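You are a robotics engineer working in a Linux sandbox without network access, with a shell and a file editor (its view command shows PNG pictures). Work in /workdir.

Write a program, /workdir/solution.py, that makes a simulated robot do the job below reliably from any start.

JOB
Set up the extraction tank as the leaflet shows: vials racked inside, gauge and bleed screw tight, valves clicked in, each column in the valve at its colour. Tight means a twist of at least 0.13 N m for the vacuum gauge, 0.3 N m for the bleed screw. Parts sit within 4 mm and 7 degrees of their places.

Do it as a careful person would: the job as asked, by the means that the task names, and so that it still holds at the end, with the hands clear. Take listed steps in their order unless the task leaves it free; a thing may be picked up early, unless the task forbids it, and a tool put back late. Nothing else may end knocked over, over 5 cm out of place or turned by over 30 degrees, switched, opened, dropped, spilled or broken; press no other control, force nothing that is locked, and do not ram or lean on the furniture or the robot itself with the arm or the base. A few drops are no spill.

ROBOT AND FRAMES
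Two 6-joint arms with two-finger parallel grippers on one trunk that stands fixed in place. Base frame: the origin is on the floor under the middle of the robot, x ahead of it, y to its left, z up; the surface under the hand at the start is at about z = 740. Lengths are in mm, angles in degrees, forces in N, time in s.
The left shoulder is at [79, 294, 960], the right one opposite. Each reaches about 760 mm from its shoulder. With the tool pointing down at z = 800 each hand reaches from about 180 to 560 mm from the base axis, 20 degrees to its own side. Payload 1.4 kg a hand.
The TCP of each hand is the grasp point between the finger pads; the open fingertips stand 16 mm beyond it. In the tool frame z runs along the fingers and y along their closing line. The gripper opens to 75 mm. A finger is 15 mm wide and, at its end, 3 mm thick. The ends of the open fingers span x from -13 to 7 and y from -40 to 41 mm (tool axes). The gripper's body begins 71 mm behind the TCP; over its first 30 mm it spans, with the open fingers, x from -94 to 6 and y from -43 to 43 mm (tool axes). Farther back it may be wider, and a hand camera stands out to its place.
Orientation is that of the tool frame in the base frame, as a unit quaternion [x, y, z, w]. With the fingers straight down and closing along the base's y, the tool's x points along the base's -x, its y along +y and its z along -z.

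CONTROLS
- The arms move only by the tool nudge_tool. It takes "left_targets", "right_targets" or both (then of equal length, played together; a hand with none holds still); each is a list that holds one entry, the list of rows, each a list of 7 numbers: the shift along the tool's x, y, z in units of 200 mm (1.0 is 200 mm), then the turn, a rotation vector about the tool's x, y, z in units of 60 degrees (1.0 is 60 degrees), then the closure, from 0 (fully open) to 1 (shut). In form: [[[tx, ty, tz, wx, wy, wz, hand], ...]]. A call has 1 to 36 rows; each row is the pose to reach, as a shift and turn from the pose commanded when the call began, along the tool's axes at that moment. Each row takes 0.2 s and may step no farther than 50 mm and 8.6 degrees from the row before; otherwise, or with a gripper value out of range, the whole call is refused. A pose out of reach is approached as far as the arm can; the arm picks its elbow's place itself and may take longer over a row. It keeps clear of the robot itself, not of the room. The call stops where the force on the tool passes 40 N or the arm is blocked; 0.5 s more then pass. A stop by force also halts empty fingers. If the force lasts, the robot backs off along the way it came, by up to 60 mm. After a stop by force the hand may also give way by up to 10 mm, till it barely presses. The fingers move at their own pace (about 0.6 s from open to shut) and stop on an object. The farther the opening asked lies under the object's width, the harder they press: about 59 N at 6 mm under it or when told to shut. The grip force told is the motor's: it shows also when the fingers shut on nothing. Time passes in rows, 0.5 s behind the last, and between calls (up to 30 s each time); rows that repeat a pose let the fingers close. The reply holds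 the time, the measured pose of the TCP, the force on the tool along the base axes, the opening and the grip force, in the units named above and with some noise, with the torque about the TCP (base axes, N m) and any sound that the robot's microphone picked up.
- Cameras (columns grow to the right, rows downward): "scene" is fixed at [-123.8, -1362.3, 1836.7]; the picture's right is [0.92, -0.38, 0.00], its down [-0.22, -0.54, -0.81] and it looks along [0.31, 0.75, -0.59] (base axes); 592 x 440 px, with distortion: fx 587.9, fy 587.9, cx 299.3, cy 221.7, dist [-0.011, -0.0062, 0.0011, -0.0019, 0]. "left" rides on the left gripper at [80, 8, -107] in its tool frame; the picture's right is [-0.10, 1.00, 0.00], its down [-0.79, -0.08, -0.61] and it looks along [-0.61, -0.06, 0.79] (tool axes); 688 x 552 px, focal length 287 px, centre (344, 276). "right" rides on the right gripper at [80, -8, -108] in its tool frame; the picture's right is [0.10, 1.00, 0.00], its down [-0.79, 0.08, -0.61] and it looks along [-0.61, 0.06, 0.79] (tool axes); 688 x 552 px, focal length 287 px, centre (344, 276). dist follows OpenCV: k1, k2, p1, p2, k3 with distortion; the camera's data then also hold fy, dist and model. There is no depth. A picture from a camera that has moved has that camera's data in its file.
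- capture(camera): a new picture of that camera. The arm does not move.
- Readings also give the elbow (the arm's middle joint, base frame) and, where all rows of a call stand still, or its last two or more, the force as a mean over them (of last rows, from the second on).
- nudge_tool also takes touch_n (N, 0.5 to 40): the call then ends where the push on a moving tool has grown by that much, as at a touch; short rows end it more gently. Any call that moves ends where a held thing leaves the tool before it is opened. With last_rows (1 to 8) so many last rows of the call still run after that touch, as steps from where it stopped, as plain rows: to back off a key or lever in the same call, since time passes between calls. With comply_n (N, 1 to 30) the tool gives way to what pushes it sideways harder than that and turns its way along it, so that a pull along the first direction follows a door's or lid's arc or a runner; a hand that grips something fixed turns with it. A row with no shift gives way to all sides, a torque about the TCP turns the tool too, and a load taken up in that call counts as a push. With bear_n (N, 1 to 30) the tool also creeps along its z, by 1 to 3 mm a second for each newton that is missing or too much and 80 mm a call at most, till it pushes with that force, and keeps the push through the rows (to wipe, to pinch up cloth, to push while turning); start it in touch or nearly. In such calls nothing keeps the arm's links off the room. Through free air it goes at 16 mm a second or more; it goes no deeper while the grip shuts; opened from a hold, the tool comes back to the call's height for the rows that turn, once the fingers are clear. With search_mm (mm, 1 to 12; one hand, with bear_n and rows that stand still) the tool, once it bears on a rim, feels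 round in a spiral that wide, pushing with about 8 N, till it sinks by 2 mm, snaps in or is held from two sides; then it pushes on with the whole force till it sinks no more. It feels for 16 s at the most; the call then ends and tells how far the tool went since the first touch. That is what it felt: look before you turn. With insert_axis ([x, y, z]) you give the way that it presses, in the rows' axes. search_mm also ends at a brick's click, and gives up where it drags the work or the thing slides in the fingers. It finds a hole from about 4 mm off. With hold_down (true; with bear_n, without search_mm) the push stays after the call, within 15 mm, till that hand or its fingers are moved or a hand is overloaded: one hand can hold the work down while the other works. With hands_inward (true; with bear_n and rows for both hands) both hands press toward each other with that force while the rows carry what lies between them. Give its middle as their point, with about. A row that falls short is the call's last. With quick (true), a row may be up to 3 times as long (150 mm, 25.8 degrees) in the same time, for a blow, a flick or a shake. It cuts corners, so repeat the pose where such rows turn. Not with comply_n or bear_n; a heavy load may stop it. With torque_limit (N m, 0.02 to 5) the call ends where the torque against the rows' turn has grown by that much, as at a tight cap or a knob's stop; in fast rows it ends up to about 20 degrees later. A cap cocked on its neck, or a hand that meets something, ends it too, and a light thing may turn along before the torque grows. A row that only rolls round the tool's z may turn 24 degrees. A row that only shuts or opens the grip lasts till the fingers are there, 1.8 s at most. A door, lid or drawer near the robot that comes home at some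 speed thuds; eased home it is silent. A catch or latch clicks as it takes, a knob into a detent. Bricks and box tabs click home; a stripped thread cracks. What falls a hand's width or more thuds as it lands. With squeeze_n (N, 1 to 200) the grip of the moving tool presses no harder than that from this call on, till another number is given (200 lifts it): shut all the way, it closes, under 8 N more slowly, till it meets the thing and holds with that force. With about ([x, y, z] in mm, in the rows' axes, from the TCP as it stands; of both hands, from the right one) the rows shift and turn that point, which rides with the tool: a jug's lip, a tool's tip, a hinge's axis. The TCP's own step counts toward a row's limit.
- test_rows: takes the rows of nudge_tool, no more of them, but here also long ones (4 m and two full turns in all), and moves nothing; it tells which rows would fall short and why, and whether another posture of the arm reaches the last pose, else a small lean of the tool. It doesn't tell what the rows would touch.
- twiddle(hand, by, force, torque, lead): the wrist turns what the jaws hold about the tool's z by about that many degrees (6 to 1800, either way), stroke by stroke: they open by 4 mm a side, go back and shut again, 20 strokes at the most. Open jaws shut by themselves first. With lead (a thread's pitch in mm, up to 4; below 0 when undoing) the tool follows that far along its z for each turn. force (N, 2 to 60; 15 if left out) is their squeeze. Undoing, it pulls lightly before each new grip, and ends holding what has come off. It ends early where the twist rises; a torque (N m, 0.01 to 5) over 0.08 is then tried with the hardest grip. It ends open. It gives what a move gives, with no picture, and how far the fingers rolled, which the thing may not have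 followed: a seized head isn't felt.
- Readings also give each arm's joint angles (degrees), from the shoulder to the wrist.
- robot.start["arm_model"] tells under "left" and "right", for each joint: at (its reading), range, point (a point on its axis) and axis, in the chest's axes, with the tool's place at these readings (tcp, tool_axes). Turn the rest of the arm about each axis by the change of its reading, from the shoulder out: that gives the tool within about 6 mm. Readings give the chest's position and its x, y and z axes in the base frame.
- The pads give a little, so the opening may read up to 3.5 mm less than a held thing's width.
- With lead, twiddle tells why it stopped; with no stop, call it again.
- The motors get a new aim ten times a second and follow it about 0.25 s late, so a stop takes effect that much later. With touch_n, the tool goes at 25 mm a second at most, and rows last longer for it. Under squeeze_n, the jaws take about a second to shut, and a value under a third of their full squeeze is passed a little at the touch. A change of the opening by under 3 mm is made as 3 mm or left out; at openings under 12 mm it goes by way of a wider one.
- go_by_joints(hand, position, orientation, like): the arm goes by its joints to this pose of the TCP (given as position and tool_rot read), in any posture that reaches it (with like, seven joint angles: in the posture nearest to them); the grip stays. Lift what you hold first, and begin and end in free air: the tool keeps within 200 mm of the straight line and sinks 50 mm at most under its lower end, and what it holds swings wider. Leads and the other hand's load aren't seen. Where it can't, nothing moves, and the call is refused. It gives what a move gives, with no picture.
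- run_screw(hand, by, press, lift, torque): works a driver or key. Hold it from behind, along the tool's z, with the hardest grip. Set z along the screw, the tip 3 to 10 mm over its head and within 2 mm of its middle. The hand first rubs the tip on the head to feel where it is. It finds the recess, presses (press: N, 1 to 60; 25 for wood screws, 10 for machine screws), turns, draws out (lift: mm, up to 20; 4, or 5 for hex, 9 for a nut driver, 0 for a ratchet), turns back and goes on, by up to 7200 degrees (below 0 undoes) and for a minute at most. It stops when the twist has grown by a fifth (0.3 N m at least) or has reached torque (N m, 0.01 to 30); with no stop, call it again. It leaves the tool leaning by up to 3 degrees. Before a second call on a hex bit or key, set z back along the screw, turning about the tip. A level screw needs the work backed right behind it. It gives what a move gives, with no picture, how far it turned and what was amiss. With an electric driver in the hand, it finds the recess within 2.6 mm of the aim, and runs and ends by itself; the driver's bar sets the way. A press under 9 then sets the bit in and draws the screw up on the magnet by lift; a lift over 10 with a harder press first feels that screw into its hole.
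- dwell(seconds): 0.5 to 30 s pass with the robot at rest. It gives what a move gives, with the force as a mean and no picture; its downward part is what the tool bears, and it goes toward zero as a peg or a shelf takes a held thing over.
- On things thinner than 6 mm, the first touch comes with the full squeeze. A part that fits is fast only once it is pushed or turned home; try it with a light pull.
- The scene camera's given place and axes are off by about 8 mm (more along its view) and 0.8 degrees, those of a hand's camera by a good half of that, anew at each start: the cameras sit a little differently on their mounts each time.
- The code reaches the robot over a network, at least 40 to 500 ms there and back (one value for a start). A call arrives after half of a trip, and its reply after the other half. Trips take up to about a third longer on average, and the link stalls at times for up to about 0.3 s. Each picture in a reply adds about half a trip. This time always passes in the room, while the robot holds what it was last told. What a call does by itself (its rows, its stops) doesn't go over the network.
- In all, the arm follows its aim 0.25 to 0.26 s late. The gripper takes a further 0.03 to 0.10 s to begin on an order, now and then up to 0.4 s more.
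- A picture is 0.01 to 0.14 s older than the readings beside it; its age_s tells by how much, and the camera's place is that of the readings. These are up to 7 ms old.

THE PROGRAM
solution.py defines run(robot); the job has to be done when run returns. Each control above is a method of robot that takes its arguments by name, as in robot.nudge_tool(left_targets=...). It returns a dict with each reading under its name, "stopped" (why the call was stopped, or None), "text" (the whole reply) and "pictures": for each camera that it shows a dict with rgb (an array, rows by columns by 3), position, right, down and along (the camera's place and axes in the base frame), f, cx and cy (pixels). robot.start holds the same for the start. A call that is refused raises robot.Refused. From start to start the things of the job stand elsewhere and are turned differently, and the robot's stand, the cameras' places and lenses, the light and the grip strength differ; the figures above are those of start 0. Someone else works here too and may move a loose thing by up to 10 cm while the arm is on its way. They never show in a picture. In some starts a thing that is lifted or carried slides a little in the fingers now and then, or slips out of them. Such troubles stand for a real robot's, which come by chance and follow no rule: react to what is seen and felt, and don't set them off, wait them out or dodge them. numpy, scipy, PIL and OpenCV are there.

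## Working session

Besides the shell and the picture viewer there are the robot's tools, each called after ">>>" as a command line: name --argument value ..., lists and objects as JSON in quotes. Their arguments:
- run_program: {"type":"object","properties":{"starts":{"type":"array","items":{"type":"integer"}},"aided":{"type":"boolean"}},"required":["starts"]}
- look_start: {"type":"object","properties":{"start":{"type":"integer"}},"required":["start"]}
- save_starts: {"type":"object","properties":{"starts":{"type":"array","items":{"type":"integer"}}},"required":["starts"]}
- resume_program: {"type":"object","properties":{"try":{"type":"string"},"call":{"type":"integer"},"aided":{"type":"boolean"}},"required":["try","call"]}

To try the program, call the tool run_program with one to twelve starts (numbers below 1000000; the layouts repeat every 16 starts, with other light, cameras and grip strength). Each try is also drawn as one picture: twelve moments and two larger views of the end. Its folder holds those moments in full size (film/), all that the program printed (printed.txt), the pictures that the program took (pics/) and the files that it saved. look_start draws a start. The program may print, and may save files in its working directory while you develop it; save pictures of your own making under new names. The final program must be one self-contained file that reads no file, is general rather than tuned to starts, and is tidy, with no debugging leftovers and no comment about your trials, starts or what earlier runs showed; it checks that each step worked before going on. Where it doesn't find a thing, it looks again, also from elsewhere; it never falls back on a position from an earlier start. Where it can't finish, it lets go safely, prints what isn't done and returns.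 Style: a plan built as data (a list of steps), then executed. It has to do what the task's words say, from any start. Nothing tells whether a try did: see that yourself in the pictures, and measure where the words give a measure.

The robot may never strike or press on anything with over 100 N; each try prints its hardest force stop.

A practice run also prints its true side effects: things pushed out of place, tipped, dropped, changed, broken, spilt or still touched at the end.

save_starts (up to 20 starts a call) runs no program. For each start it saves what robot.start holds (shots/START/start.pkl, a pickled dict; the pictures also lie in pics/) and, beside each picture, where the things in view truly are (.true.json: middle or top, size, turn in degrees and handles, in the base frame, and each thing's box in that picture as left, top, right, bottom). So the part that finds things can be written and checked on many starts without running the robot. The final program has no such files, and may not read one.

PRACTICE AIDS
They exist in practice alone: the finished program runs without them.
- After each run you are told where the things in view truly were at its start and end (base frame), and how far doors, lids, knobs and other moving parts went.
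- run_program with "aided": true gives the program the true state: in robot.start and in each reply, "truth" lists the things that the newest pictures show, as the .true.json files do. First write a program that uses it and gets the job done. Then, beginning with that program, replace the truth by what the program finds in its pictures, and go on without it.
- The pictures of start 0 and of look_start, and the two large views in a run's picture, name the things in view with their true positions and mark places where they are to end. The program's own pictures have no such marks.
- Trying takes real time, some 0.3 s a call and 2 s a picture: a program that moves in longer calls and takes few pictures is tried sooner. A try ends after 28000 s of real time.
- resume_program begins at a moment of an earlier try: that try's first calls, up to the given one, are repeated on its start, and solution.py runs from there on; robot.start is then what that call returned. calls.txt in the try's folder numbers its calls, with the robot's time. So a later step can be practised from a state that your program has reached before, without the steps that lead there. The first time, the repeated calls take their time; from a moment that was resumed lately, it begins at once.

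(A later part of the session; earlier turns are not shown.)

```bash
cd /workdir; cat src/d_search.py src/e_room.py
```

```text
# ---------------------------------------------------------------- finding things

def marks(tone, weight, x=(0,), y=(0,), z=(0,), beside=(0,)):
    """Points of a thing that show a tone (or, with a weight below zero, don't); beside is across the line of sight."""
    points = np.array([[a, b, c, d] for a in x for b in y for c in z for d in beside], float)
    return tone, weight, points


def both(*values):
    return [sign * value for value in values for sign in (-1, 1)]


def block_marks(tone, x, y, z):
    return [marks(tone, 1, both(x - 6, 0.62 * x, x / 5), both(y - 6), [z]),
            marks(tone, -0.6, both(x - 15, x / 3), both(y + 12), [z / 2]), marks(tone, -0.4, both(x + 12), both(6), [z / 2])]


MARKS = {
    "lid": [marks(colour, 0.2, [x - 5, x + 5], both(28), [12]) for x, colour in zip(SLOTS, COLOURS)],
    "rack": block_marks("teal", 121, 30, 3) + [marks("teal", 0.5, both(85, 51, 17), both(8), [52])],
    "tank": [marks("black", 0.6, both(135, 90, 30), both(45), [7]), marks("black", 0.4, both(126, 80, 30), both(35), [92]),
             marks("floor", 0.4, both(110, 60, 20), both(15), [13]), marks("black", -0.6, both(110, 60, 20), both(15), [13])],
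    "strip": block_marks("slate", 118, 16, 14) + [marks("black", 0.3, STORES, z=[14])],
    "tray": block_marks("slate", 118, 19, 24) + [marks("brown", 0.3, STORES, z=[30])],
    "vial": [marks("brown", 1, z=[30, 45, 58], beside=both(3)), marks("brown", -0.7, z=[30, 45, 58], beside=both(12)),
             marks("brown", -0.2, z=[82])],
    "gauge": [marks("white", 1, both(8), both(8), [33]), marks("black", 0.3, z=[20], beside=both(19)),
              marks("white", -0.7, z=[33], beside=both(23)), marks("black", -0.2, z=[20], beside=both(27))],
    "screw": [marks("brass", 1, z=[18, 26], beside=both(7)), marks("brass", -0.7, z=[18, 26], beside=both(18)),
              marks("brass", -0.4, z=[-18, 50])],
    "valve": [marks("black", 1, z=[15, 22, 28], beside=both(2.5)), marks("black", -0.8, z=[15, 22, 28], beside=both(11)),
              marks("black", -0.25, z=[42]), marks("black", -0.25, z=[3]), marks("white", 0.15, z=[4])],
    **{colour: [marks(colour, 1, z=[29, 38, 47], beside=both(3)), marks(colour, -0.6, z=[29, 47], beside=both(12)),
                marks(colour, -0.4, z=[12, 66]), marks("white", 0.3, z=[16, 62, 68])] for colour in COLOURS},
}
TILTS = {"vial": [0, 0, 90], "valve": [90, 90, 0, 180], **{colour: [0, 0, 90, 90, 55, 180] for colour in COLOURS}}
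HOLDERS = {"strip": (5, 14), "tray": (5, 24)}     # the heights of a hole's floor and of its mouth
HOLDER_OF = {"vial": "tray", "valve": "strip", **dict.fromkeys(COLOURS, "strip")}
SLOPPY = {"black": 0.14, "white": 0.05, "floor": 0.02}


def likeness(image, tone):
    """From 0 to 1: how much each pixel looks like a tone, in light or shade."""
    own = np.log(np.array(TONES[tone], np.float32) + 0.06)
    logs = np.log(image + np.float32(0.06)) - own
    light = logs.mean(-1)
    hue = ((logs - light[..., None]) ** 2).sum(-1) / (0.012 + 0.4 * norm(own - own.mean()) + SLOPPY.get(tone, 0)) ** 2
    darker, lighter = {"black": (1.5, 0.22), "white": (0.17, 1.0), "slate": (0.5, 0.25), "floor": (0.2, 0.3)}.get(tone, (0.7, 0.4))
    return np.exp(-0.5 * (hue + (light / np.where(light < 0, darker, lighter)) ** 2))


def enlarged(coarse):
    return cv2.resize(coarse, None, fx=COARSE, fy=COARSE, interpolation=cv2.INTER_NEAREST)


class Search:
    """Looks for things in several pictures by scoring a great many poses."""

    def __init__(self, belief, views):
        self.belief, self.views = belief, views
        self.eyes = [view.eye() for view in views]
        self.random = np.random.default_rng(0)
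        self.maps = {}
        self.covers = [belief.rendering(view) for view in views]

    def map(self, k, tone):
        """Likeness to a tone; not a number where a known thing accounts for that tone."""
        if (k, tone) not in self.maps:
            depth, colour, _ = self.covers[k]
            known = cv2.dilate((np.isfinite(depth) & (likeness(colour, tone) > 0.3)).astype(np.uint8), np.ones((2, 2)))
            like = likeness(self.views[k].image, tone).astype(np.float16)
            like[enlarged(known) > 0] = np.nan
            self.maps[k, tone] = like
        return self.maps[k, tone]

    def holes(self, kind):
        """Where a thing of a kind could stand in a holder."""
        holders = [thing for thing in self.belief.known() if thing.kind == HOLDER_OF.get(kind)]
        return np.array([apply(holder.pose(), [x, 0, 0])[:2] for holder in holders for x in STORES]).reshape(-1, 2)

    def frames(self, kind, poses):
        """Places, axes and hidden heights for rows of x and y of the middle, heading and tilt."""
        shape, levels = SHAPES[kind], np.zeros((len(poses), 2))
        for hole in self.holes(kind):
            levels[(np.linalg.norm(poses[:, :2] - hole, axis=1) < 5) & (poses[:, 3] == 0)] = HOLDERS[HOLDER_OF[kind]]
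        R = Rotation.from_euler("ZY", poses[:, 2:], degrees=True).as_matrix()
        lowest = (R[:, 2] @ shape.extremes.T).min(1)
        return np.c_[poses[:, :2] - (R @ shape.centre)[:, :2], BENCH + levels[:, 0] - lowest], R, levels[:, 1]

    def score(self, kind, poses):
        places, R, _ = self.frames(kind, poses)
        total, count = np.zeros(len(poses)), np.zeros(len(poses))
        local = np.vstack([points for _, _, points in MARKS[kind]])
        centres = (places[:, None] + local[:, :3] @ R.transpose(0, 2, 1)).astype(np.float32)
        for k, (view, eye) in enumerate(zip(self.views, self.eyes)):
            beside = unit(np.cross(R[:, :, 2], places - eye[:3, 3])).astype(np.float32)
            pixels, ahead = view.project(eye.astype(np.float32), centres + local[:, 3:].astype(np.float32) * beside[:, None])
            u, v = np.clip(pixels + 0.5, 0, view.size - 1).astype(int).transpose(2, 0, 1)
            shown = view.inside(pixels) & (ahead[..., 2] > 40) & (self.covers[k][0][v // COARSE, u // COARSE] > ahead[..., 2] - 6)
            first, worth, seen = 0, 0, 0
            for tone, weight, points in MARKS[kind]:
                part = slice(first, first + len(points))
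                first = part.stop
                like = self.map(k, tone)[v[:, part], u[:, part]].astype(np.float32)
                valid = shown[:, part] & ~np.isnan(like)
                worth = worth + weight * np.where(valid, like - 0.25 * (weight > 0), 0).mean(1)
                seen = seen + (weight > 0) * weight * valid.mean(1)
            total += np.maximum(worth, -0.1)
            count += seen
        return total / (count + 0.8)

    def seeds(self, kind, count, zone):
        """Random poses that each bring one of the thing's marks onto a pixel of its tone."""
        poses = []
        for k, (view, eye) in enumerate(zip(self.views, self.eyes)):
            tone, _, points = MARKS[kind][k % 5 if kind == "lid" else 0]
            v, u = np.nonzero((self.map(k, tone) > 0.45) & (enlarged(self.covers[k][0]) > 130))
            if len(u):
                pick = self.random.integers(len(u), size=4 * count // len(self.views))
                rays = view.rays(eye, np.c_[u[pick], v[pick]])
                tries = np.c_[np.zeros((len(pick), 2)), self.random.uniform(-180, 180, len(pick)),
                              self.random.choice(TILTS.get(kind, [0]), len(pick))]
                tries[::2, 2] = 90 * np.round(tries[::2, 2] / 90) + wrap(tries[::2, 2], 90) / 4
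                places, R, _ = self.frames(kind, tries)
                mark = places + np.einsum("nij,nj->ni", R, points[self.random.integers(len(points), size=len(pick)), :3])
                reach = (mark[:, 2] - eye[2, 3]) / np.minimum(rays[:, 2], -1e-3)
                tries[:, :2] = eye[:2, 3] + reach[:, None] * rays[:, :2] - mark[:, :2]
                poses.append(tries[zone(tries[:, :2]) & (reach < 650)])
        poses = np.vstack(poses + [np.zeros((0, 4))])
        crowd = np.unique(poses[:, :2] // 12, axis=0, return_inverse=True, return_counts=True)
        return poses[np.argsort(self.random.random(len(poses)) * crowd[2][crowd[1].ravel()] ** 0.7)[:count]]

    def varied(self, kind, poses, mm):
        """Poses near the given ones; when the scatter is wide, some small things get another way to rest."""
        shape, count = SHAPES[kind], len(poses)
        poses, noise = poses.copy(), self.random.normal(size=(count, 5)) * mm
        if mm > 3 and shape.radius < 60:
            poses[::2, 2:] = np.c_[self.random.uniform(-180, 180, count), self.random.choice(TILTS.get(kind, [0]), count)][::2]
        along = np.radians(poses[:, 2])
        poses[:, :2] += noise[:, :2] + 2 * (shape.radius > 60) * noise[:, 4:] * np.c_[np.cos(along), np.sin(along)]
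        poses[:, 2] += noise[:, 2] * 60 / shape.radius
        poses[:, 3] += noise[:, 3] * 30 / shape.radius * (poses[:, 3] % 180 > 0)
        return poses

    def candidates(self, kind, wanted, zone):
        """The best poses at places apart from each other."""
        shape = SHAPES[kind]
        poses = self.seeds(kind, 3000 + 250 * wanted, zone)
        if not len(poses):
            return []
        scores = self.score(kind, poses)
        for mm in (6, 5, 4, 3, 2, 1.4, 1):
            order = np.argsort(-scores)
            poses, scores = poses[order], scores[order]
            free, groups = np.ones(len(poses), bool), []
            while free.any() and len(groups) < (3 if mm > 4 else 1) * wanted:
                offsets = poses[:, :2] - poses[free.argmax(), :2]
                if shape.radius > 60:
                    offsets = offsets @ spin(poses[free.argmax(), 2])[:2, :2] * [0.12, 0.6]
                near = free & (np.linalg.norm(offsets, axis=1) < 13 + 0.2 * shape.radius * (shape.radius < 60))
                near &= (poses[:, 3] == 0) == (poses[free.argmax(), 3] == 0)
                groups.append(np.resize(np.flatnonzero(near)[:6], 60 if mm > 4 else 150))
                free &= ~near
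            tries = self.varied(kind, poses[np.concatenate(groups)], mm)
            poses, scores = np.vstack([poses, tries]), np.r_[scores, self.score(kind, tries)]
        holes = self.holes(kind)
        poses = np.vstack([poses[[group[0] for group in groups]], np.c_[holes, np.zeros_like(holes)][zone(holes)]])
        return [(score, frame(place, R), hidden) for score, place, R, hidden in zip(self.score(kind, poses), *self.frames(kind, poses))
                if score > 0.03]

    def verify(self, kind, T, hidden):
        """Fits the edges in the nearest pictures; gives the thing and the share of its edges that are there."""
        thing = Thing(kind, None)
        thing.local, thing.sunk_to = T, BENCH + hidden + 1
        lengthwise = np.r_[T[:3, 0] * 8 * (kind in HOLDERS), 0, 0, 0]
        doubt, fits = resting_doubt(thing, 3) + np.outer(lengthwise, lengthwise), []
        middle = apply(T, thing.shape.centre)
        for k in np.argsort([norm(eye[:3, 3] - middle) for eye in self.eyes]):
            view = self.views[k]
            self.belief.advance(view.readings)
            fit = Fit(view, thing, thing.local, doubt + self.belief.slack(view.hand, middle), self.belief.scene())
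            if fit.amount > 5:
                fits.append(fit)
                if fit.support > 0.5:
                    gain = doubt @ np.linalg.inv(doubt + self.belief.slack(view.hand, middle) + 1e-9 * np.eye(6))
                    thing.local = twisted(thing.local, gain @ fit.moved, apply(thing.local, thing.shape.centre))
                    doubt = doubt - gain @ (doubt - np.linalg.inv(np.linalg.inv(fit.doubt) + fit.weight) @ gain.T)
                    doubt = (doubt + doubt.T) / 2
            if len(fits) == 4:
                break
        return thing, sum(fit.amount * fit.support for fit in fits) / (sum(fit.amount for fit in fits) + 6)

    def find(self, wanted, zone, spare, least):
        """For counts of kinds, the best things that don't overlap."""
        rated = []
        for kind, count in wanted.items():
            for score, T, hidden in self.candidates(kind, 2 * count + spare, zone):
                ends = [T, T @ frame([0, 0, 77.5], np.diag([1.0, -1, -1]))] if kind in COLOURS and abs(T[2, 2]) < 0.5 else [T]
                thing, support = max((self.verify(kind, end, hidden) for end in ends), key=lambda pair: pair[1])
                cloud = apply(thing.local, thing.shape.cloud)
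                cloud = cloud[cloud[:, 2] > thing.sunk_to]
                overlap = max([2] + [-other.shape.distance(apply(inverse(other.pose()), cloud)).min() for other in self.belief.known()])
                support += 0.08 * (hidden > 0) - 0.05 * (0.25 < abs(T[2, 2]) < 0.98) - 0.03 * (overlap - 2)
                if support > least - 0.12 * (thing.shape.radius > 60):
                    rated.append((support + 0.5 * score, thing))
        found = []
        for _, thing in sorted(rated, key=lambda pair: -pair[0]):
            apart = all(other.shape.distance(apply(inverse(other.pose()), thing.middle()[None]))[0] > 1
                        for other in found + self.belief.known() if other.kind not in ("tank", "rack"))
            if apart and sum(other.kind == thing.kind for other in found) < wanted[thing.kind]:
                found.append(thing)
        return found


def resting_doubt(thing, mm, share=1.0):
    """How unsure the pose is of a thing that rests on the bench or in a strip; share scales all but its place."""
    if abs(thing.pose()[2, 2]) < 0.98:
        return spread([mm, mm, 1.5 * share], [5 * share, 5 * share, 60 * mm / thing.shape.radius])
    if thing.sunk_to > BENCH + 5:
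        return spread([mm, mm, 0.5 * share], [1.5 * share, 1.5 * share, 1])
    return spread([mm, mm, 0.3 * share], [0.15 * share, 0.15 * share, 40 * mm / thing.shape.radius])

# ---------------------------------------------------------------- keeping clear

AMPLE = 20.0                                      # more clearance than this is of no interest


class Room:
    """What one hand, and what it carries, has to keep clear of."""

    def __init__(self, belief, hand, without=(), alone=False):
        self.hand, self.area = hand, belief.area
        solids = [(thing.shape, thing.pose()) for thing in belief.known() if thing not in without and thing.root() is not hand]
        self.solids = [(shape, inverse(T), apply(T, shape.centre)) for shape, T in solids + [(TRUNK, np.eye(4))]]
        other = belief.other(hand)
        T, joints, _ = other.state()
        links = [spaced(a, b, 40) for a, b in zip(joints[1:4], joints[2:5])]
        self.balls = np.vstack(links + [apply(T, [[-44, 0, -150], [-50, -25, -80], [-50, 25, -80], [0, 0, -25], [50, 0, -115]])])
        if alone:
            self.balls = self.balls[:0]

    def distance(self, points, margins=0.0):
        """The least distance of some points from the surroundings, less their margins."""
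        margins = np.broadcast_to(margins, len(points))
        height = points[:, 2] - BENCH
        least = min(AMPLE, (height - margins).min() + 2)
        if self.area is None:
            least = min(least, height.min() - 120)
        else:
            # Whatever stands around the job's own parts is taken to rise steeply.
            beyond = np.maximum(points[:, :2] - self.area[1], [[-np.inf, self.area[0, 1]]] - points[:, :2]).max(1) - 20
            least = min(least, (np.maximum((height - 2.4 * beyond) / 2.6, height - 240) - margins)[beyond > 0].min(initial=AMPLE))
        low, high = points.min(0), points.max(0)
        for shape, into, middle in self.solids:
            if norm(middle - np.clip(middle, low, high)) < shape.radius + AMPLE:
                local = apply(into, points)
                near = (np.abs(local - shape.centre) < shape.half + max(least, 0) + margins.max()).all(1)
                if near.any():
                    least = min(least, (shape.distance(local[near]) - margins[near]).min())
        for ball in self.balls[np.linalg.norm(self.balls - np.clip(self.balls, low, high), axis=1) < 65 + AMPLE]:
            least = min(least, np.linalg.norm(points - ball, axis=1).min() - 65)
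        return least

    def clearance(self, T, opening):
        """Of the hand at a frame; the farther from the fingertips, the more room is asked for."""
        cloud = gripper(round(opening), self.hand.side).cloud
        return self.distance(apply(T, cloud), 0.045 * (np.linalg.norm(cloud, axis=1) + 10))

    def passage(self, q, opening):
        """Of the hand, its forearm and its load at a posture."""
        T, joints, _ = self.hand.forward(q)
        least = min(self.clearance(T, opening), self.distance(spaced(joints[2], joints[3], 30), 45.0))
        held = self.hand.held
        return least if held is None else min(least, self.distance(apply(T @ held.local, held.shape.cloud)))

    def course(self, postures, mm=14.0):
        """Postures a short way apart along straight joint moves."""
        out = []
        for a, b in zip(postures, postures[1:]):
            way, degrees = gap(self.hand.chain.forward(a)[0], self.hand.chain.forward(b)[0])
            count = int(max(way, 2.2 * degrees, 3 * np.degrees(np.abs(b - a).max())) / mm) + 1
            out += [a + (b - a) * (k + 1) / count for k in range(count)]
        return out

    def route(self, start, goal, opening):
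        """Postures to pass on a clear way between two others, raising the arm as far as is needed."""
        ends = [(self.hand.chain.forward(q)[0][:3, 3], self.passage(q, opening)) for q in (start, goal)]
        random = np.random.default_rng(0)
        lift = np.radians([0, -6, 0, 3, 0, 0])
        tries = [[start + a * lift, goal + b * lift] for a, b in sorted(np.ndindex(5, 5), key=sum)]
        tries += [[q + random.uniform(0, 5) * lift + random.normal(size=6) * [0.15, 0.1, 0.2, 0.2, 0.15, 0.15] for q in (start, goal)]
                  for _ in range(150)]
        for vias in tries:
            vias = [q for q in vias if not np.array_equal(q, start) and not np.array_equal(q, goal)]
            course = self.course([start, *vias, goal])
            if all(self.hand.leeway(q) > 0 for q in vias) and all(
                    self.passage(course[k], opening) > min(15, *(least - 1.5 + 0.15 * norm(self.hand.chain.forward(course[k])[0][:3, 3] - p)
                                                                 for p, least in ends))
                    for k in random.permutation(len(course))):
                return [*vias, goal]
        raise Trouble("there is no clear way for the %s hand" % self.hand.name)


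# ---------------------------------------------------------------- moving the hands

class Arms:
    """Moves the hands by what is believed of them."""

    def __init__(self, body, belief):
        self.body, self.belief = body, belief

    def sync(self):
        self.belief.advance(self.body.readings())

    def follow(self, hand, path, wrenches=None, **options):
        done = self.body.follow({hand.name: path}, wrenches and {hand.name: wrenches}, **options)
        self.sync()
        return done

    def open(self, hand, mm, **options):
        hand.drive.closure = float(np.clip(1 - mm / FULL_OPENING, 0, 1))
        self.body.send({hand.name: [hand.drive.aim] * 3}, **options)
        self.sync()

    def travel(self, hand, goal, opening=None):
        """Goes to a posture by a clear way, with the other hand out of it."""
        if opening is not None:
            hand.drive.closure = 1 - opening / FULL_OPENING
        room = Room(self.belief, hand)
        course = np.array([hand.q] + room.course([hand.q] + room.route(hand.q, goal, max(hand.opening, opening or 0))))
        count = int(0.55 * len(course)) + 2
        along = (1 - np.cos(np.linspace(0, np.pi, count + 1)[1:])) / 2 * (len(course) - 1)
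        path = np.array([np.interp(along, np.arange(len(course)), joint) for joint in course.T]).T
        if not self.follow(hand, list(path)):
            raise Trouble("the %s arm was stopped on its way" % hand.name)

    def rest_posture(self, hand):
        return hand.solve(tool([270, 440 * hand.side, 1000], 30 * hand.side, 10))

    def park(self, hand):
        if np.abs(hand.q - self.rest_posture(hand)).max() > 0.15:
            self.travel(hand, self.rest_posture(hand))

    def straight(self, hand, goal, mm=12.0, start=None):
        """Postures along a straight line to a frame."""
        start = hand.pose() if start is None else start
        way, degrees = gap(start, goal)
        count = int(max(way, 2.5 * degrees) / mm) + 1
        path = [hand.solve(blend(start, goal, (k + 1) / count)) for k in range(count)]
        if path[-1] is None:
            raise Trouble("the %s hand can't reach that far" % hand.name)
        return [q for q in path if q is not None]
```

```bash
cd /workdir; cat src/f_eyes.py src/g_grips.py
```

```text
# ---------------------------------------------------------------- looking

PARTS = {"lid": 1, "rack": 1, "tank": 1, "strip": 2, "tray": 1, "vial": 5, "gauge": 1, "screw": 1, "valve": 5,
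         **dict.fromkeys(COLOURS, 1)}
SIGHT = np.array([-0.34, 0.0, 0.94])              # a line of sight that passes under the fingers, in the tool frame

# Looks for the left hand, mirrored for the right: where to (the later ones from the lid), yaw, pitch and height of the hand.
FIRST_LOOKS = [((450, 50), -22, 8, 230), ((350, 60), -55, 0, 230), ((520, 40), -20, 25, 230), ((430, -60), -45, 10, 230),
               ((430, 200), 0, 10, 230)]
ROUND_LOOKS = [((-60, 265), 0, 10, 165), ((105, 255), -15, 20, 160), ((20, 160), -60, 20, 165), ((-60, 290), 35, 15, 170),
               ((20, 70), -5, 30, 180)]
EXTRA_LOOKS = [((150, 170), -10, 30, 160), ((-150, 170), -70, 5, 160), ((0, 230), -100, 10, 160), ((60, 340), 20, 25, 180),
               ((-110, 330), 70, 10, 170), ((-130, 0), -30, 5, 160), ((130, 0), -35, 35, 170)]


class Eyes:
    """Takes pictures and keeps the belief in step with them."""

    def __init__(self, body, belief, arms):
        self.body, self.belief, self.arms = body, belief, arms
        self.parts = {kind: [belief.add(kind) for _ in range(count)] for kind, count in PARTS.items()}
        self.view = None

    def snap(self, hand):
        picture = self.body.robot.capture(camera=hand.name)["pictures"][hand.name]
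        return View(self.belief, hand, picture, self.body.readings())

    def vantage(self, hand, target, yaw, pitch, height):
        """A posture from which a point is well in view, as near to the asked one as the arm gets."""
        R = tool((0, 0, 0), yaw, pitch)[:3, :3]
        place, sight = target - R @ hand.camera.local[:3, 3], R @ SIGHT
        place += sight * (BENCH + height - place[2]) / sight[2]
        easy = hand.chain.points[0] + 300 * unit((target - hand.chain.points[0]) * [1, 1, 0])
        easy = np.array([max(easy[0], 300), easy[1], 950])
        room = Room(self.belief, hand)
        for share in np.linspace(0, 1, 25):
            q = hand.solve(frame(place + share * (easy - place), R))
            if q is not None and hand.leeway(q) > 3 and room.passage(q, FULL_OPENING) > 15:
                return q
        return None

    def views_of(self, hand, looks, origin=(0, 0)):
        """Pictures from a list of looks that is given for the left hand."""
        for (x, y), yaw, pitch, height in looks:
            self.arms.park(self.belief.other(hand))
            q = self.vantage(hand, np.array([origin[0] + x, origin[1] + hand.side * y, BENCH + 10]), hand.side * yaw, pitch, height)
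            if q is not None:
                self.arms.travel(hand, q, None if hand.held else FULL_OPENING)
                yield self.snap(hand)

    def absorb(self, view, doubt=None, moving=True):
        """Fits all known things that a picture shows; gives the share of each one's edges that is there."""
        belief, camera, shares = self.belief, view.hand.camera, {}
        belief.advance(view.readings)
        for thing in sorted(belief.known(), key=lambda thing: -thing.shape.radius):
            big = thing.shape.radius > 60
            if norm(apply(thing.pose(), thing.shape.centre) - camera.pose()[:3, 3]) > (600 if big else 420):
                continue
            wide = belief.doubt(thing, camera) + spread(1.5, 0.4 if big else 2) if doubt is None else doubt
            fit = Fit(view, thing, thing.pose(), wide, belief.scene(thing))
            if thing is view.hand.held and (fit.support < 0.65 or belief.surprise(fit) > 20):
                belief.loosen(thing, grip_doubt(5, 12), view.hand.pose()[:3, 3])
                fit = max(fit, Fit(view, thing, thing.pose(), wide + belief.doubt(thing, camera), belief.scene(thing)),
                          key=lambda fit: fit.support)
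            if fit.amount > (25 if big else 8):
                shares[thing] = fit.support
                if fit.support > 0.55:
                    if moving and thing.parent is None:
                        belief.loosen(thing, resting_doubt(thing, 2 if belief.surprise(fit) > 30 else 0.1, 0.3), thing.middle())
                    if belief.surprise(fit) < 40:
                        belief.update(fit)
        return shares

    def look(self, hand):
        if hand.held:
            self.belief.loosen(hand.held, grip_doubt(0.6, 1.2), hand.pose()[:3, 3])
        self.view = self.snap(hand)
        return self.absorb(self.view)

    def relocate(self, thing, hand):
        """Looks for a thing that isn't where it was: first close by, then all over the bench."""
        belief, last = self.belief, thing.middle()
        thing.local, thing.parent, thing.lost = thing.pose(), None, True
        close = around([last[:2]] * 2, 130)
        views = [self.view] if self.view.hand is hand else []
        bearing = hand.side * heading(last - hand.chain.points[0])
        nearby = [((0, 0), bearing + yaw, pitch, 150) for yaw, pitch in ((0, 10), (-55, 15), (55, 15))]
        for seer, looks, origin, zone in [(hand, nearby, last, close)] + [
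                (seer, looks, self.parts["tank"][0].middle() * [0, 1, 0] + [belief.area[:, 0].mean(), 0, 0], around(belief.area, 100))
                for looks in (ROUND_LOOKS, EXTRA_LOOKS) for seer in (hand, belief.other(hand))]:
            for view in self.views_of(seer, looks, origin):
                self.absorb(view)
                views = views[-9:] + [view]
            if not self.find([thing], views, zone):
                for view in views:
                    self.absorb(view, moving=False)
                self.arms.sync()
                belief.area = np.array([np.minimum(belief.area[0], self.extent()[0]), np.maximum(belief.area[1], self.extent()[1])])
                return
        raise Trouble("the %s is nowhere to be seen" % thing.name)

    def find(self, things, views, zone):
        """Looks in some pictures for things that are lost; gives those that stay so."""
        for spare, least in ((2, 0.62), (22, 0.5)):
            kinds = [thing.kind for thing in things]
            for seen in Search(self.belief, views).find({kind: kinds.count(kind) for kind in kinds}, zone, spare, least) if kinds else ():
                thing = min((thing for thing in things if thing.kind == seen.kind),
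                            key=lambda thing: 0 if thing.local is None else norm(thing.middle() - seen.middle()))
                self.belief.put(thing, seen.local, resting_doubt(seen, 4))
                thing.sunk_to = seen.sunk_to
                things = [thing for thing in things if thing.lost]
        return things

    def register(self, hand):
        """Finds the lid with one hand's camera, and from it the gross errors of that arm."""
        belief, lid = self.belief, self.parts["lid"][0]
        for view in self.views_of(hand, FIRST_LOOKS):
            self.fit_fingers(view)
            known, lid.lost = not lid.lost, True
            found = Search(belief, [view]).candidates("lid", 2, within_reach)
            lid.lost = not known
            belief.advance(view.readings)
            for score, T, _ in found[:1]:
                along = np.r_[unit(T[:3, 3] - view.eye()[:3, 3]), 0, 0, 0]
                fit = Fit(view, lid, T, spread(3, 3.5) + 15 ** 2 * np.outer(along, along), belief.scene(lid))
                if score > 0.26 and fit.support > 0.55:
                    if not known:
                        belief.put(lid, T, spread([30, 30, 0.3], [0.15, 0.15, 10]))
                    belief.update(fit)
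                    return view
        raise Trouble("the lid is nowhere to be seen")

    def fit_fingers(self, view):
        hand = view.hand
        self.belief.advance(view.readings)
        fit = FingerFit(view, hand, hand.pose(), self.belief.doubt(hand, hand.camera), [])
        if fit.support > 0.7:
            self.belief.update(fit)

    def replay(self, views):
        """Estimates everything anew from the same pictures, now that more is known to be in them."""
        belief = self.belief
        belief.forget_arms()
        for thing in belief.known():
            belief.put(thing, thing.local, resting_doubt(thing, 8))
        for hand in belief.hands.values():
            for view in [view for view in views if view.hand is hand][:2]:
                self.fit_fingers(view)
        for view in views:
            self.absorb(view, spread(2.5, 1), moving=False)

    def survey(self):
        """Finds all parts, and the errors of the arms."""
        belief, lid, views = self.belief, self.parts["lid"][0], []
        hands = sorted(belief.hands.values(), key=lambda hand: hand.side)
        for looks in (ROUND_LOOKS, EXTRA_LOOKS):
            for hand in hands:
                if looks is ROUND_LOOKS:
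                    views.append(self.register(hand))
                for view in self.views_of(hand, looks, lid.middle()):
                    views.append(view)
                    self.absorb(view, moving=False)
            for big in (True, False):
                zone = around(self.extent(), [150, 230]) if looks is ROUND_LOOKS and not big else within_reach
                self.find([thing for thing in belief.things if thing.lost and (thing.shape.radius > 60) == big], views, zone)
                self.replay(views)
            if not any(thing.lost for thing in belief.things):
                break
        belief.area = self.extent()
        self.arms.sync()

    def extent(self):
        corners = np.vstack([apply(thing.pose(), thing.shape.extremes)[:, :2] for thing in self.belief.known()])
        return np.array([corners.min(0), corners.max(0)])


def grip_doubt(mm, degrees):
    """A held thing slides between the pads and turns about their closing line."""
    return spread([mm, 0.05 * mm, mm], [0.12 * degrees, degrees, 0.12 * degrees])


def around(box, margin):
    """A zone to search in."""
    return lambda places: within_reach(places) & ((places > box[0] - margin) & (places < box[1] + margin)).all(1)

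# ---------------------------------------------------------------- choosing grips

Grip = namedtuple("Grip", "frame width cost")     # the tool's frame within the thing's
Stance = namedtuple("Stance", "cost frame opening")
Seat = namedtuple("Seat", "host frame depth")     # a place within a host (None: the bench), entered from so far above

TIPS, PADS = (1, 0, 11.5), (-1, 0, 7)             # points between the fingers that a thing's axis may pass through
ROUND_GRIPS = {"vial": [59, 45], "valve": [25.5], "gauge": [25], "screw": [20.5], **dict.fromkeys(COLOURS, [60, 45, 32])}
LONG_GRIPS = {"rack": (48, 28.0, PADS), "lid": (20.5, 30.2, TIPS)}


@lru_cache(maxsize=None)
def grips(kind):
    """The ways to hold a kind of thing."""
    shape, found = SHAPES[kind], []
    if kind in LONG_GRIPS:
        height, width, pinch = LONG_GRIPS[kind]
        return [Grip(tool([x, 0, height], yaw, pitch) @ frame(np.negative(pinch)), width, abs(x) / 12 + abs(pitch) / 25)
                for x in (-34, -17, 0, 17, 34) for yaw in (0, 180) for pitch in (-15, 0, 12, 24)]
    for rank, height in enumerate(ROUND_GRIPS[kind]):
        width = 2 * max(radius for _, _, radius, low, high in shape.rods if low <= height <= high)
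        for pitch in (-135, -120, -105, -90, -75, -60, -45, -30, -15, 0, 15, 30, 45, 55, 65, 75, 82, 90, 105, 120, 135):
            for pinch in (PADS, TIPS):
                T = tool([0, 0, height], 0, pitch) @ frame(np.negative(pinch))
                snag = -gripper(round(width), 1).distance(apply(inverse(T), shape.cloud)).min()
                if snag < 2.6:
                    found.append(Grip(T, width, abs(pitch - 15) / 40 + (pinch is TIPS) + 0.3 * rank + 1.5 * (snag > 1)))
    return found


def alike(thing, T):
    """Frames in which a thing would look the same as in a given one."""
    if thing.kind in LONG_GRIPS:
        return [T] if thing.kind == "lid" else [T, T @ frame(R=spin(180))]
    axis, height = T[:3, 2], ROUND_GRIPS[thing.kind][0]
    if abs(axis[2]) > 0.985:
        R = np.diag([1.0, np.sign(axis[2]), np.sign(axis[2])])
        return [frame(T[:3, 3] + height * (axis - R[:, 2]), spin(angle) @ R) for angle in range(0, 360, 15)]
    level = unit(cross(UP, axis))
    R = np.c_[cross(level, axis), level, axis]
    return [frame(T[:3, 3], R @ spin(angle)) for angle in (0, 180, 15, -15, 165, 195)]


class Stances:
    """Rates how a hand can come straight down onto a thing that has one of some frames."""

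    def __init__(self, room, thing, frames, rise):
        self.room, self.hand, self.frames, self.rise = room, room.hand, frames, rise
        self.widest = 2 * thing.shape.rods[:, 2].max() if thing.kind in ROUND_GRIPS else 0
        self.reached, self.rated = {}, {}

    def reachable(self, grip, near=None):
        """The tool frames in reach for a grip, each with what its posture costs."""
        if id(grip) not in self.reached:
            options = []
            for T in (T @ grip.frame for T in self.frames):
                low = self.hand.solve(T, False) if T[2, 2] < 0.1 else None
                high = None if low is None else self.hand.solve(shifted(T, self.rise * UP), False)
                leeway = 0 if high is None else min(self.hand.leeway(low), self.hand.leeway(high))
                if leeway > 1:
                    cost = max(0, 14 - leeway) / 5 + 6 * abs(T[2, 1]) + 0.25 * abs(low[5]) + 0.6 * abs(low[4] - np.pi / 2)
                    options.append((cost + (0 if near is None else 2 * np.abs(high - near).max()), T))
            self.reached[id(grip)] = sorted(options, key=lambda option: option[0])
        return self.reached[id(grip)]

    def bound(self, grip):
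        return self.reachable(grip)[0][0] if self.reachable(grip) else np.inf

    def best(self, grip, near=None):
        if id(grip) not in self.rated:
            best = Stance(np.inf, None, None)
            for cost, T in self.reachable(grip, near):
                for slack in (7, 4.5, 2.5):
                    opening = max(grip.width, self.widest - 1) + 2 * slack
                    total, least = cost + 0.5 * (7 - slack), 5.0
                    for z in (0, 10, 22, 36, self.rise):
                        if least > 0 and z <= self.rise and total + 0.6 * (5 - least) < best.cost:
                            least = min(least, self.room.clearance(shifted(T, z * UP), opening))
                    if least > 0 and total + 0.6 * (5 - least) < best.cost:
                        best = Stance(total + 0.6 * (5 - least), T, opening)
            self.rated[id(grip)] = best
        return self.rated[id(grip)]


def cheapest(options, limit=np.inf):
    """Of some (grip, stances at one end, stances at the other, ...), the one that costs least, with its cost."""
    best = limit, None
    bounds = [grip.cost + sum(end.bound(grip) for end in ends) for grip, *ends in options]
    for k in np.argsort(bounds):
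        grip, *ends = options[k]
        cost = bounds[k]
        for end in ends:
            if cost < best[0]:
                cost += end.best(grip).cost - end.bound(grip)
        if cost < best[0]:
            best = cost, options[k]
    return best


def seat_frame(seat):
    return seat.frame if seat.host is None else seat.host.pose() @ seat.frame


class Planner:
    """Chooses the hand and the grip for a transfer, and a stop on the way where one grip won't do."""

    def __init__(self, belief, thing):
        self.belief, self.thing = belief, thing
        self.rooms = [Room(belief, hand, [thing], alone=True) for hand in belief.hands.values()]
        self.source = self.stances(thing.pose(), lift_of(thing))

    def stances(self, T, rise):
        return [Stances(room, self.thing, alike(self.thing, T), rise) for room in self.rooms]

    def at(self, seat):
        return self.stances(seat_frame(seat), seat.depth + HOVER)

    def transfer(self, start, end, limit=np.inf):
        return cheapest([(grip, a, b) for a, b in zip(start, end) for grip in grips(self.thing.kind)], limit)

    def stops(self, keep_off):
        """Places to put the thing down: open spots of the bench, and empty holes."""
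        belief, thing = self.belief, self.thing
        others = [other for other in belief.known() if other is not thing and other.root() not in belief.hands.values()]
        (left, low), (right, high) = belief.area
        spots = np.array([[x, y, BENCH + 7] for x in np.arange(left + 22, right - 20, 12) for y in np.arange(low + 15, high - 10, 12)])
        free = np.min([other.shape.distance(apply(inverse(other.pose()), spots)) for other in others], 0)
        reach = np.min([np.abs(np.linalg.norm(spots[:, :2] - hand.chain.points[0, :2], axis=1) - 330) for hand in belief.hands.values()], 0)
        merit = np.where((free > 26) & ~keep_off(spots[:, :2]), np.minimum(free, 70) - 0.15 * reach, -np.inf)
        poses = [(0, 0)] if thing.kind in ("gauge", "screw") else [(yaw, 90) for yaw in range(0, 360, 45)]
        seats = []
        for _ in range(8):
            if np.isfinite(merit.max()):
                spot = spots[merit.argmax()]
                merit[np.linalg.norm(spots - spot, axis=1) < 110] = -np.inf
                for pose in poses:
                    R = Rotation.from_euler("ZY", pose, degrees=True).as_matrix()
                    place = np.r_[(spot - R @ thing.shape.centre)[:2], BENCH - (thing.shape.extremes @ R[2]).min()]
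                    seats.append((2.0 * (thing.kind == "vial"), Seat(None, frame(place, R), 10)))
        for holder in (other for other in others if other.kind == HOLDER_OF.get(thing.kind)):
            floor, mouth = HOLDERS[holder.kind]
            for x in STORES:
                top = apply(holder.pose(), [[x, 0, mouth + 10]])
                if all(other.shape.distance(apply(inverse(other.pose()), top))[0] > 12 for other in others + [thing] if other is not holder):
                    seats.append((2.0, Seat(holder, frame([x, 0, floor]), mouth - floor)))
        return seats

    def plan(self, seat, keep_off, aside=False):
        """The hand, the grip and the seat of the next transfer; with aside, one to a stop."""
        goal = self.at(seat)
        best, choice = (np.inf, None) if aside else self.transfer(self.source, goal)
        first = seat
        if best > 14:
            best -= 4
            for extra, stop in self.stops(keep_off):
                between = self.at(stop)
                cost, leg = self.transfer(self.source, between, best - extra)
                if leg:
                    onward, second = self.transfer(between, goal, best - extra - cost)
                    onward = onward if second else 30 if aside else np.inf
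                    if extra + cost + onward < best:
                        best, choice, first = extra + cost + onward, leg, stop
        if choice is None:
            raise Trouble("no hand can bring the %s to its place" % self.thing.name)
        self.cost = best
        return choice[1].hand, choice[0], first


HOVER = 14.0                                      # how far over its seat's mouth a thing is held for a last look


def lift_of(thing):
    return max(0.0, thing.sunk_to - thing.pose()[2, 3]) + 28
```

```bash
cd /workdir; for f in dev/head.py dev/exp8.py dev/rep.py dev/sv.py dev/plan_test.py dev/lib.py dev/truth.py dev/exp_head.py dev/build.sh; do echo "#### $f"; cat $f; done; ls runs; ls runs/008*0 ; ls start0 start0/pics
```

```text
#### dev/head.py

# ======== development only
import pickle, time, sys, traceback
np.set_printoptions(precision=2,suppress=True,linewidth=190)
LOG=open('log.txt','w')
def say(*a): print(*a,file=LOG,flush=True)
class Recorder:
    """keeps every call and reply, so that a run can be replayed offline"""
    def __init__(s,robot): s.r=robot; s.start=robot.start; s.Refused=robot.Refused; s.calls=[]; s.npic=0
    def __getattr__(s,name):
        def call(**k):
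            try: r=getattr(s.r,name)(**k)
            except s.r.Refused as e: s.calls.append((name,k,str(e))); say('REFUSED',name,e); raise
            s.calls.append((name,k,r)); s.npic+=name=='capture'
            return r
        return call
    def save(s):
        def small(r):
            if isinstance(r,dict) and r.get('pictures'):
                r=dict(r); r['pictures']={n:{**p,'rgb':cv2.imencode('.png',np.asarray(p['rgb']))[1]} for n,p in r['pictures'].items()}
            return r
        pickle.dump((dict(s.start),[(n,k,small(r)) for n,k,r in s.calls]),open('calls.pkl','wb'))
def dump(belief):
    return dict(things=[(t.kind,None if t.local is None else t.pose(),t.sunk_to,t.lost) for t in belief.things if t.shape],area=belief.area,
                hands={n:(h.errors,h.camera.local) for n,h in belief.hands.items()})
#### dev/exp8.py
def run(robot):
    robot=Recorder(robot); body=Body(robot); B=Belief(body,robot.start['pictures']); arms=Arms(body,B); eyes=Eyes(body,B,arms)
    try:
        t0=time.process_time(); eyes.survey(); pickle.dump(dump(B),open('survey.pkl','wb'))
        print('lost',[t.kind for t in B.things if t.lost],'pics',robot.npic,'cpu %.0f'%(time.process_time()-t0))
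        h=B.hands['left']; d=h.drive; rng=np.random.default_rng(1); out=[]
        if abs(eyes.parts['lid'][0].middle()[1]+120)<40:
          for P in (tool([400,60,880],-10,15),tool([450,-60,900],-25,75),tool([380,200,870],40,0)):
            arms.travel(h,h.solve(shifted(P,30*UP)),20); goal=h.solve(P)
            for mode in ('up8','up20','wind','slow'):
                for rep in range(4):
                    if mode=='wind':
                        J=h.chain.jacobian(goal); c=[np.radians(1.3)*np.array(s)*[1,1.3,1,1.5,1.5,1] for s in np.array(list(np.ndindex(2,2,2,2,2,2)))*2-1]
                        dq=min(c,key=lambda v:norm((J@v)[:2])-(J@v)[2]); path=[goal+dq,goal+dq,goal+dq/2,goal]
                    else:
                        H=20 if mode=='up20' else 8; top=shifted(P,H*UP)
                        path=[h.solve(top)]*2+arms.straight(h,P,{'up8':5,'up20':11,'slow':1.2}[mode],top)
                    arms.follow(h,path); e=h.pose()[:3,3]-P[:3,3]; out.append((mode,rep,e,np.degrees(h.q-goal))); say(mode,rep,e,np.degrees(h.q-goal),np.degrees(d.lag[:,1]))
          pickle.dump(out,open('pos.pkl','wb')); say(body.heard)
        else:
          for p in ([150,150,960],[200,150,960],[215,100,960],[260,100,960]):
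            arms.travel(h,h.solve(tool([280,150,960],0,0)),20); A=d.chain.forward(d.aim)[0]; rows=[]
            for z in range(960,750,-10):
                T=inverse(A)@tool([p[0],p[1],z],0,0); rows.append([float(v) for v in np.r_[T[:3,3]/200,np.degrees(turn_of(T[:3,:3]))/60,.7]])
            say(p,robot.test_rows(left_targets=[rows])['text'])
    except Exception: say(traceback.format_exc()); print(traceback.format_exc()[-300:])
    finally: robot.save()
#### dev/rep.py
from lib import *
import time
from truth import things as truth_things
class End(Exception): pass
class Replay:
    Refused=KeyError
    def __init__(s,run):
        s.start,s.calls=pickle.load(open(f'/workdir/runs/{run}/calls.pkl','rb')); s.k=0; s.npic=0
    def __getattr__(s,name):
        def call(**k):
            if s.k>=len(s.calls): raise End()
            n,k0,r=s.calls[s.k][:3]; s.k+=1
            if n!=name: raise End('diverged at %d: %s for %s'%(s.k,name,n))
            s.npic+=name=='capture'
            return full(r)
        return call
def full(r):
    if r.get('pictures'): r=dict(r); r['pictures']={n:{**p,'rgb':cv2.imdecode(p['rgb'],-1)} for n,p in r['pictures'].items()}
    return r
def setup(robot):
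    body=Body(robot); B=Belief(body,robot.start['pictures']); arms=Arms(body,B); return body,B,arms,Eyes(body,B,arms)
def shots_of(run):
    "(hand, picture, readings) of every capture"
    R=Replay(run); body=Body(R); out=[]
    for c in R.calls:
        n,k,r=c[:3]
        if isinstance(r,str) or n=='test_rows': continue
        if n=='capture': out.append((k['camera'],full(r)['pictures'][k['camera']],c[3] if len(c)>3 else body.readings()))
        else: body.take(r)
    return R.start,out
def offline_survey(run):
    start,S=shots_of(run); body,B,arms,eyes=setup(FakeRobot(start)); V=[]; left=list(S)
    def views_of(hand,looks,origin=(0,0)):
        for _ in looks:
            if not left or left[0][0]!=hand.name: return
            n,p,r=left.pop(0); V.append(View(B,hand,p,r)); V[-1].grey=hand.grey; yield V[-1]
    eyes.views_of=views_of; eyes.survey(); return B,eyes,V
def wire(view,B,things,s=2,gain=150):
    B.advance(view.readings); eye=view.hand.camera.pose()
    im=np.ascontiguousarray(cv2.resize(np.clip(view.image*gain,0,255).astype(np.uint8)[...,::-1],None,fx=s,fy=s,interpolation=cv2.INTER_CUBIC))
    for t in things:
        T=t.pose(); pts=t.shape.edges(apply(inverse(T),eye[:3,3]),3)[0]; px,l=view.project(eye,apply(T,pts))
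        for p in px[(l[:,2]>30)&view.inside(px)]: cv2.circle(im,tuple(np.round(((p+.5)*s-.5)*16).astype(int)),10,(0,255,0),-1,cv2.LINE_AA,4)
    return np.ascontiguousarray(im[::-1,::-1])
def compare(B,s):
    TT=truth_things(s%16); C=np.array([t['centre'] for t in TT]); lid=B.things[2]
    W=[T for k,T in true_things(s) if k=='lid'][0]@inverse(lid.pose()); o=[]
    for t in B.things[2:]:
        if t.lost: o.append(t.kind[:3]+':LOST'); continue
        c=apply(W,t.middle()); d=np.linalg.norm(C-c,axis=1).min()
        if d>4 and t.kind not in('strip','tray'): o.append('%s:%.1f'%(t.kind[:3],d) if d<15 else '%s(%d,%d,%d)'%(t.kind[:3],*c))
    return ' '.join(o)
#### dev/sv.py
from rep import *
f0=Eyes.find; v0=Search.verify; seen=[]
def verify(self,kind,T,hidden):
    t,s=v0(self,kind,T,hidden); seen.append((kind,s,t)); return t,s
def find(self,things,views,zone):
    seen.clear(); r=f0(self,things,views,zone)
    weak=[(t.kind,round(float(s),2)) for k,s,x in seen for t in things if not t.lost and t.local is not None and np.allclose(t.local,x.local) and s<.7]
    if weak: print('  weak',weak,end='')
    if r: print('  views',len(views),'lost',[(t.kind,['%.2f(%d,%d)'%(s,*x.middle()[:2]) for k,s,x in seen if k==t.kind and s>.25]) for t in r])
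    return r
c0=Search.candidates
def cands(self,kind,w,z):
    r=c0(self,kind,w,z)
    if kind=='lid': print('  lid',[round(float(x[0]),2) for x in r],end='')
    return r
Search.candidates=cands
Eyes.find=find; Search.verify=verify
for s in sys.argv[1:]:
    run=s if '_' in s else f'008_start{s}'; s=int(run.split('start')[1])
    t0=time.time(); B,eyes,V=offline_survey(run); print(s,compare(B,s),[np.ptp([v.grey[1] for v in V if v.hand.side==k]).round() for k in (1,-1)],'%.0fs'%(time.time()-t0))
    pickle.dump(dict(things=[(t.kind,None if t.local is None else t.pose(),t.sunk_to,t.lost) for t in B.things if t.shape],area=B.area,hands={n:(h.errors,h.camera.local) for n,h in B.hands.items()}),open(f'dev/world{s%16}.pkl','wb'))
    for k in (1,-1):
        ims=[wire(v,B,B.known(),1) for v in V if v.hand.side==k]; sheet([i[200:] for i in ims[1:5]],2,f'v/s{s}_{k}.png')
#### dev/plan_test.py
from rep import *
def load(s):
    st=pickle.load(open(f'shots/{s}/start.pkl','rb')); body,B,arms,eyes=setup(FakeRobot(st)); W=pickle.load(open(f'dev/world{s}.pkl','rb'))
    for t,(k,T,sunk,lost) in zip(B.things[2:],W['things']):
        if not lost: B.put(t,T,spread(1,1)); t.sunk_to=sunk
    for n,(e,c) in W['hands'].items(): B.hands[n].errors=e
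    B.area=W['area']; return body,B,arms,eyes
def show(P,hand,grip,seat,final):
    a=np.degrees(np.arctan2(grip.frame[0,2],-grip.frame[2,2])); return '%s%d/%.0f%s'%(hand.name[0],round(a),P.cost,'' if seat is final else '>hole' if seat.host else '>bench')
def do(B,t,seat):
    o=[]
    for k in range(3):
        t0=time.time(); P=Planner(B,t)
        try: h,g,first=P.plan(seat,lambda p:np.zeros(len(p),bool))
        except Trouble as e: o.append('FAIL'); first=seat; h=None
        if h: o.append(show(P,h,g,first,seat)+('(%.0fs)'%(time.time()-t0) if time.time()-t0>4 else ''))
        B.put(t,seat_frame(first),spread(1,1),first.host)
        if first is seat: break
    return ''.join(o)
if __name__=='__main__':
  for s in map(int,sys.argv[2:]):
    body,B,arms,eyes=load(s); p=eyes.parts; tank,rack,lid=p['tank'][0],p['rack'][0],p['lid'][0]
    P0=Planner(B,rack); tank.local=frame([min(float(sys.argv[1]),tank.local[0,3]),tank.local[1,3],740],spin(-90)); L=lid.local; lid.lost=True
    o=[do(B,rack,Seat(tank,frame([0,0,12.7]),80))]; lid.lost=False; lid.local=frame([tank.local[0,3]-100,tank.local[1,3],740],spin(-90))
    o+=['V']+[do(B,v,Seat(rack,frame([x,0,9.2]),71)) for v,x in zip(p['vial'],SLOTS)]
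    o+=['L',do(B,lid,Seat(tank,frame([0,0,86.7]),6)),'G',do(B,p['gauge'][0],Seat(lid,frame([-STUD,0,26]),11)),do(B,p['screw'][0],Seat(lid,frame([STUD,0,26]),11))]
    o+=['v']+[do(B,v,Seat(lid,frame([x,0,15.6]),10)) for v,x in zip(p['valve'],SLOTS) if not v.lost]
    o+=['C']+[do(B,p[c][0],Seat(lid,frame([x,0,37.6]),10)) for c,x in zip(COLOURS,SLOTS)]
    print(s,*o,flush=True)
#### dev/lib.py
"""loads src/*.py into one namespace; offline stubs"""
import glob,pickle,sys,types,numpy as np,cv2,os
np.set_printoptions(precision=2,suppress=True,linewidth=190)
sys.path.insert(0,'/workdir/dev')
for _f in sorted(glob.glob('/workdir/src/*.py')): exec(compile(open(_f).read(),_f,'exec'))
from sheet import sheet
class FakeRobot:
    def __init__(s,start): s.start=start
def offline(start):
    body=Body(FakeRobot(start)); return body,Belief(body,start['pictures'])
def draw(view,fits,s=2,gain=150,crop=None):
    im=cv2.resize(np.clip(view.image*gain,0,255).astype(np.uint8)[...,::-1],None,fx=s,fy=s,interpolation=cv2.INTER_CUBIC)
    im=np.ascontiguousarray(im)
    for f in fits:
        if not hasattr(f,'errors'): continue
        px=view.project(np.eye(4),apply(f.relative,f.points))[0]
        for p,e,u in zip(px,f.errors,f.sure):
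            c=(0,255,0) if abs(e)<.6 and u>.5 else (0,255,255) if abs(e)<1.2 and u>.5 else (0,0,255)
            cv2.circle(im,tuple(np.round(((p+.5)*s-.5)*16).astype(int)),int(8*s**.5),c,-1,cv2.LINE_AA,4)
    if crop is not None:
        x,y,r=crop; x=int(np.clip(x,r,688-r)); y=int(np.clip(y,r,552-r)); im=im[(y-r)*s:(y+r)*s,(x-r)*s:(x+r)*s]
    return np.ascontiguousarray(im[::-1,::-1])
KIND={'vacuum tank':'tank','vial rack':'rack','tank lid':'lid','collection vial':'vial','vacuum gauge':'gauge','bleed screw':'screw'}
def true_things(s):
    from truth import things
    out=[]; cols=None
    for t in things(s%16):
        if t['name'] in KIND: out.append((KIND[t['name']],frame([*t['centre'][:2],t['foot_top_z'][0]],spin(t['yaw']))))
    return out
def readings_of(p): return {n:(q-BACKLASH*p['way']*(n==p['hand']),p['opening'] if n==p['hand'] else 75.) for n,q in p['qs'].items()}
def scene_of(B,thing): return [(t.shape,t.pose()) for t in B.known()+list(B.hands.values()) if t is not thing]
#### dev/truth.py
import json,glob,numpy as np
def things(s):
    T={}
    for f in glob.glob(f'/workdir/shots/{s}/pics/*.true.json'):
        d=json.load(open(f))
        for t in (d if isinstance(d,list) else d.get('things',d)):
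            T[(t['name'],tuple(t['centre']))]=t
    return list(T.values())
#### dev/exp_head.py

import pickle, time
np.set_printoptions(precision=2,suppress=True,linewidth=170)
LOG=open('log.txt','w'); PICS=[]
def say(*a): print(*a,file=LOG,flush=True)
def which(robot):
    S={0:-123.8,1:343.5,2:180.3,3:-171.7,4:141.2,5:171.1,6:-85.6,7:166.2,8:221.7,9:230.7,10:51.,11:19.2,12:-40.2,13:57.6,14:71.9,15:260.1}
    return min(S,key=lambda k:abs(S[k]-robot.start['pictures']['scene']['position'][0]))
class X:
    def __init__(s,robot): s.b=Body(robot); s.robot=robot; s.last=robot.start; t=s.b.take
    def path(s,n,T,step=30,line=False):
        d=s.b.drives[n]; A=d.chain.forward(d.q)[0]; mm,dg=gap(A,T); k=int(max(mm/step,dg/7))+1
        if line:
            out=[];q=d.q
            for i in range(k):
                q=d.chain.solve(blend(A,T,(i+1)/k),q); out.append(q)
            return out
        q=d.chain.solve(T,d.chain.guess(T))
        if q is None: raise Trouble('unreachable %s %s'%(n,T[:3,3]))
        return [d.q+(q-d.q)*(i+1)/k for i in range(k)]
    def go(s,tag='',step=30,line=True,free=True,wrench=None,**T):
        P={n:s.path(n,t,step,line) for n,t in T.items()}
        W={n:[np.array(wrench,float)]*len(P[n]) for n in T} if wrench is not None else None
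        ok=s.b.follow(P,W,free)
        for n,t in T.items():
            d=s.b.drives[n]; say(tag,n[0],t[:3,3].round(),'err',d.told[:3,3]-t[:3,3],np.degrees(d.q-P[n][-1]),'F',d.force,'' if ok else s.b.heard)
    def grip(s,rows=3,opts={},**w):
        for n,v in w.items(): s.b.drives[n].closure=1-v/75
        s.b.send({n:[s.b.drives[n].aim]*rows for n in w},**opts)
        say('grip',{n:(s.b.drives[n].opening,s.b.drives[n].grip_force) for n in w})
    def snap(s,n,tag=''):
        r=s.robot.capture(camera=n); d=s.b.drives[n]
        PICS.append(dict(tag=tag,hand=n,pic=r['pictures'][n],q=d.q.copy(),opening=d.opening,truth=r.get('truth'),qs={k:v.q.copy() for k,v in s.b.drives.items()},way=d.way.copy()))
    def save(s): pickle.dump(dict(start=s.robot.start,pics=PICS),open('pics.pkl','wb'))
#### dev/build.sh
#!/bin/bash
cd /workdir; cat src/*.py "$@" > solution.py; python -c "import ast;ast.parse(open('solution.py').read())"; wc -l solution.py
002_start0
003_start0
003_start10
003_start2
003_start4
004_start0
004_start10
004_start2
004_start3
005_start0
005_start13
005_start3
005_start6
006_start0
006_start1
006_start10
006_start11
006_start2
006_start3
006_start4
006_start5
006_start6
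006_start7
006_start8
006_start9
007_start0
007_start2
007_start6
007_start8
008_start0
008_start1
008_start13
008_start14
008_start15
008_start4
008_start6
008_start9
calls.pkl
calls.txt
film
film.png
log.txt
pics
pos.pkl
printed.txt
solution.py
survey.pkl
start0:
pics

start0/pics:
000_left.json
000_left.png
000_right.json
000_right.png
000_scene.json
000_scene.png
```

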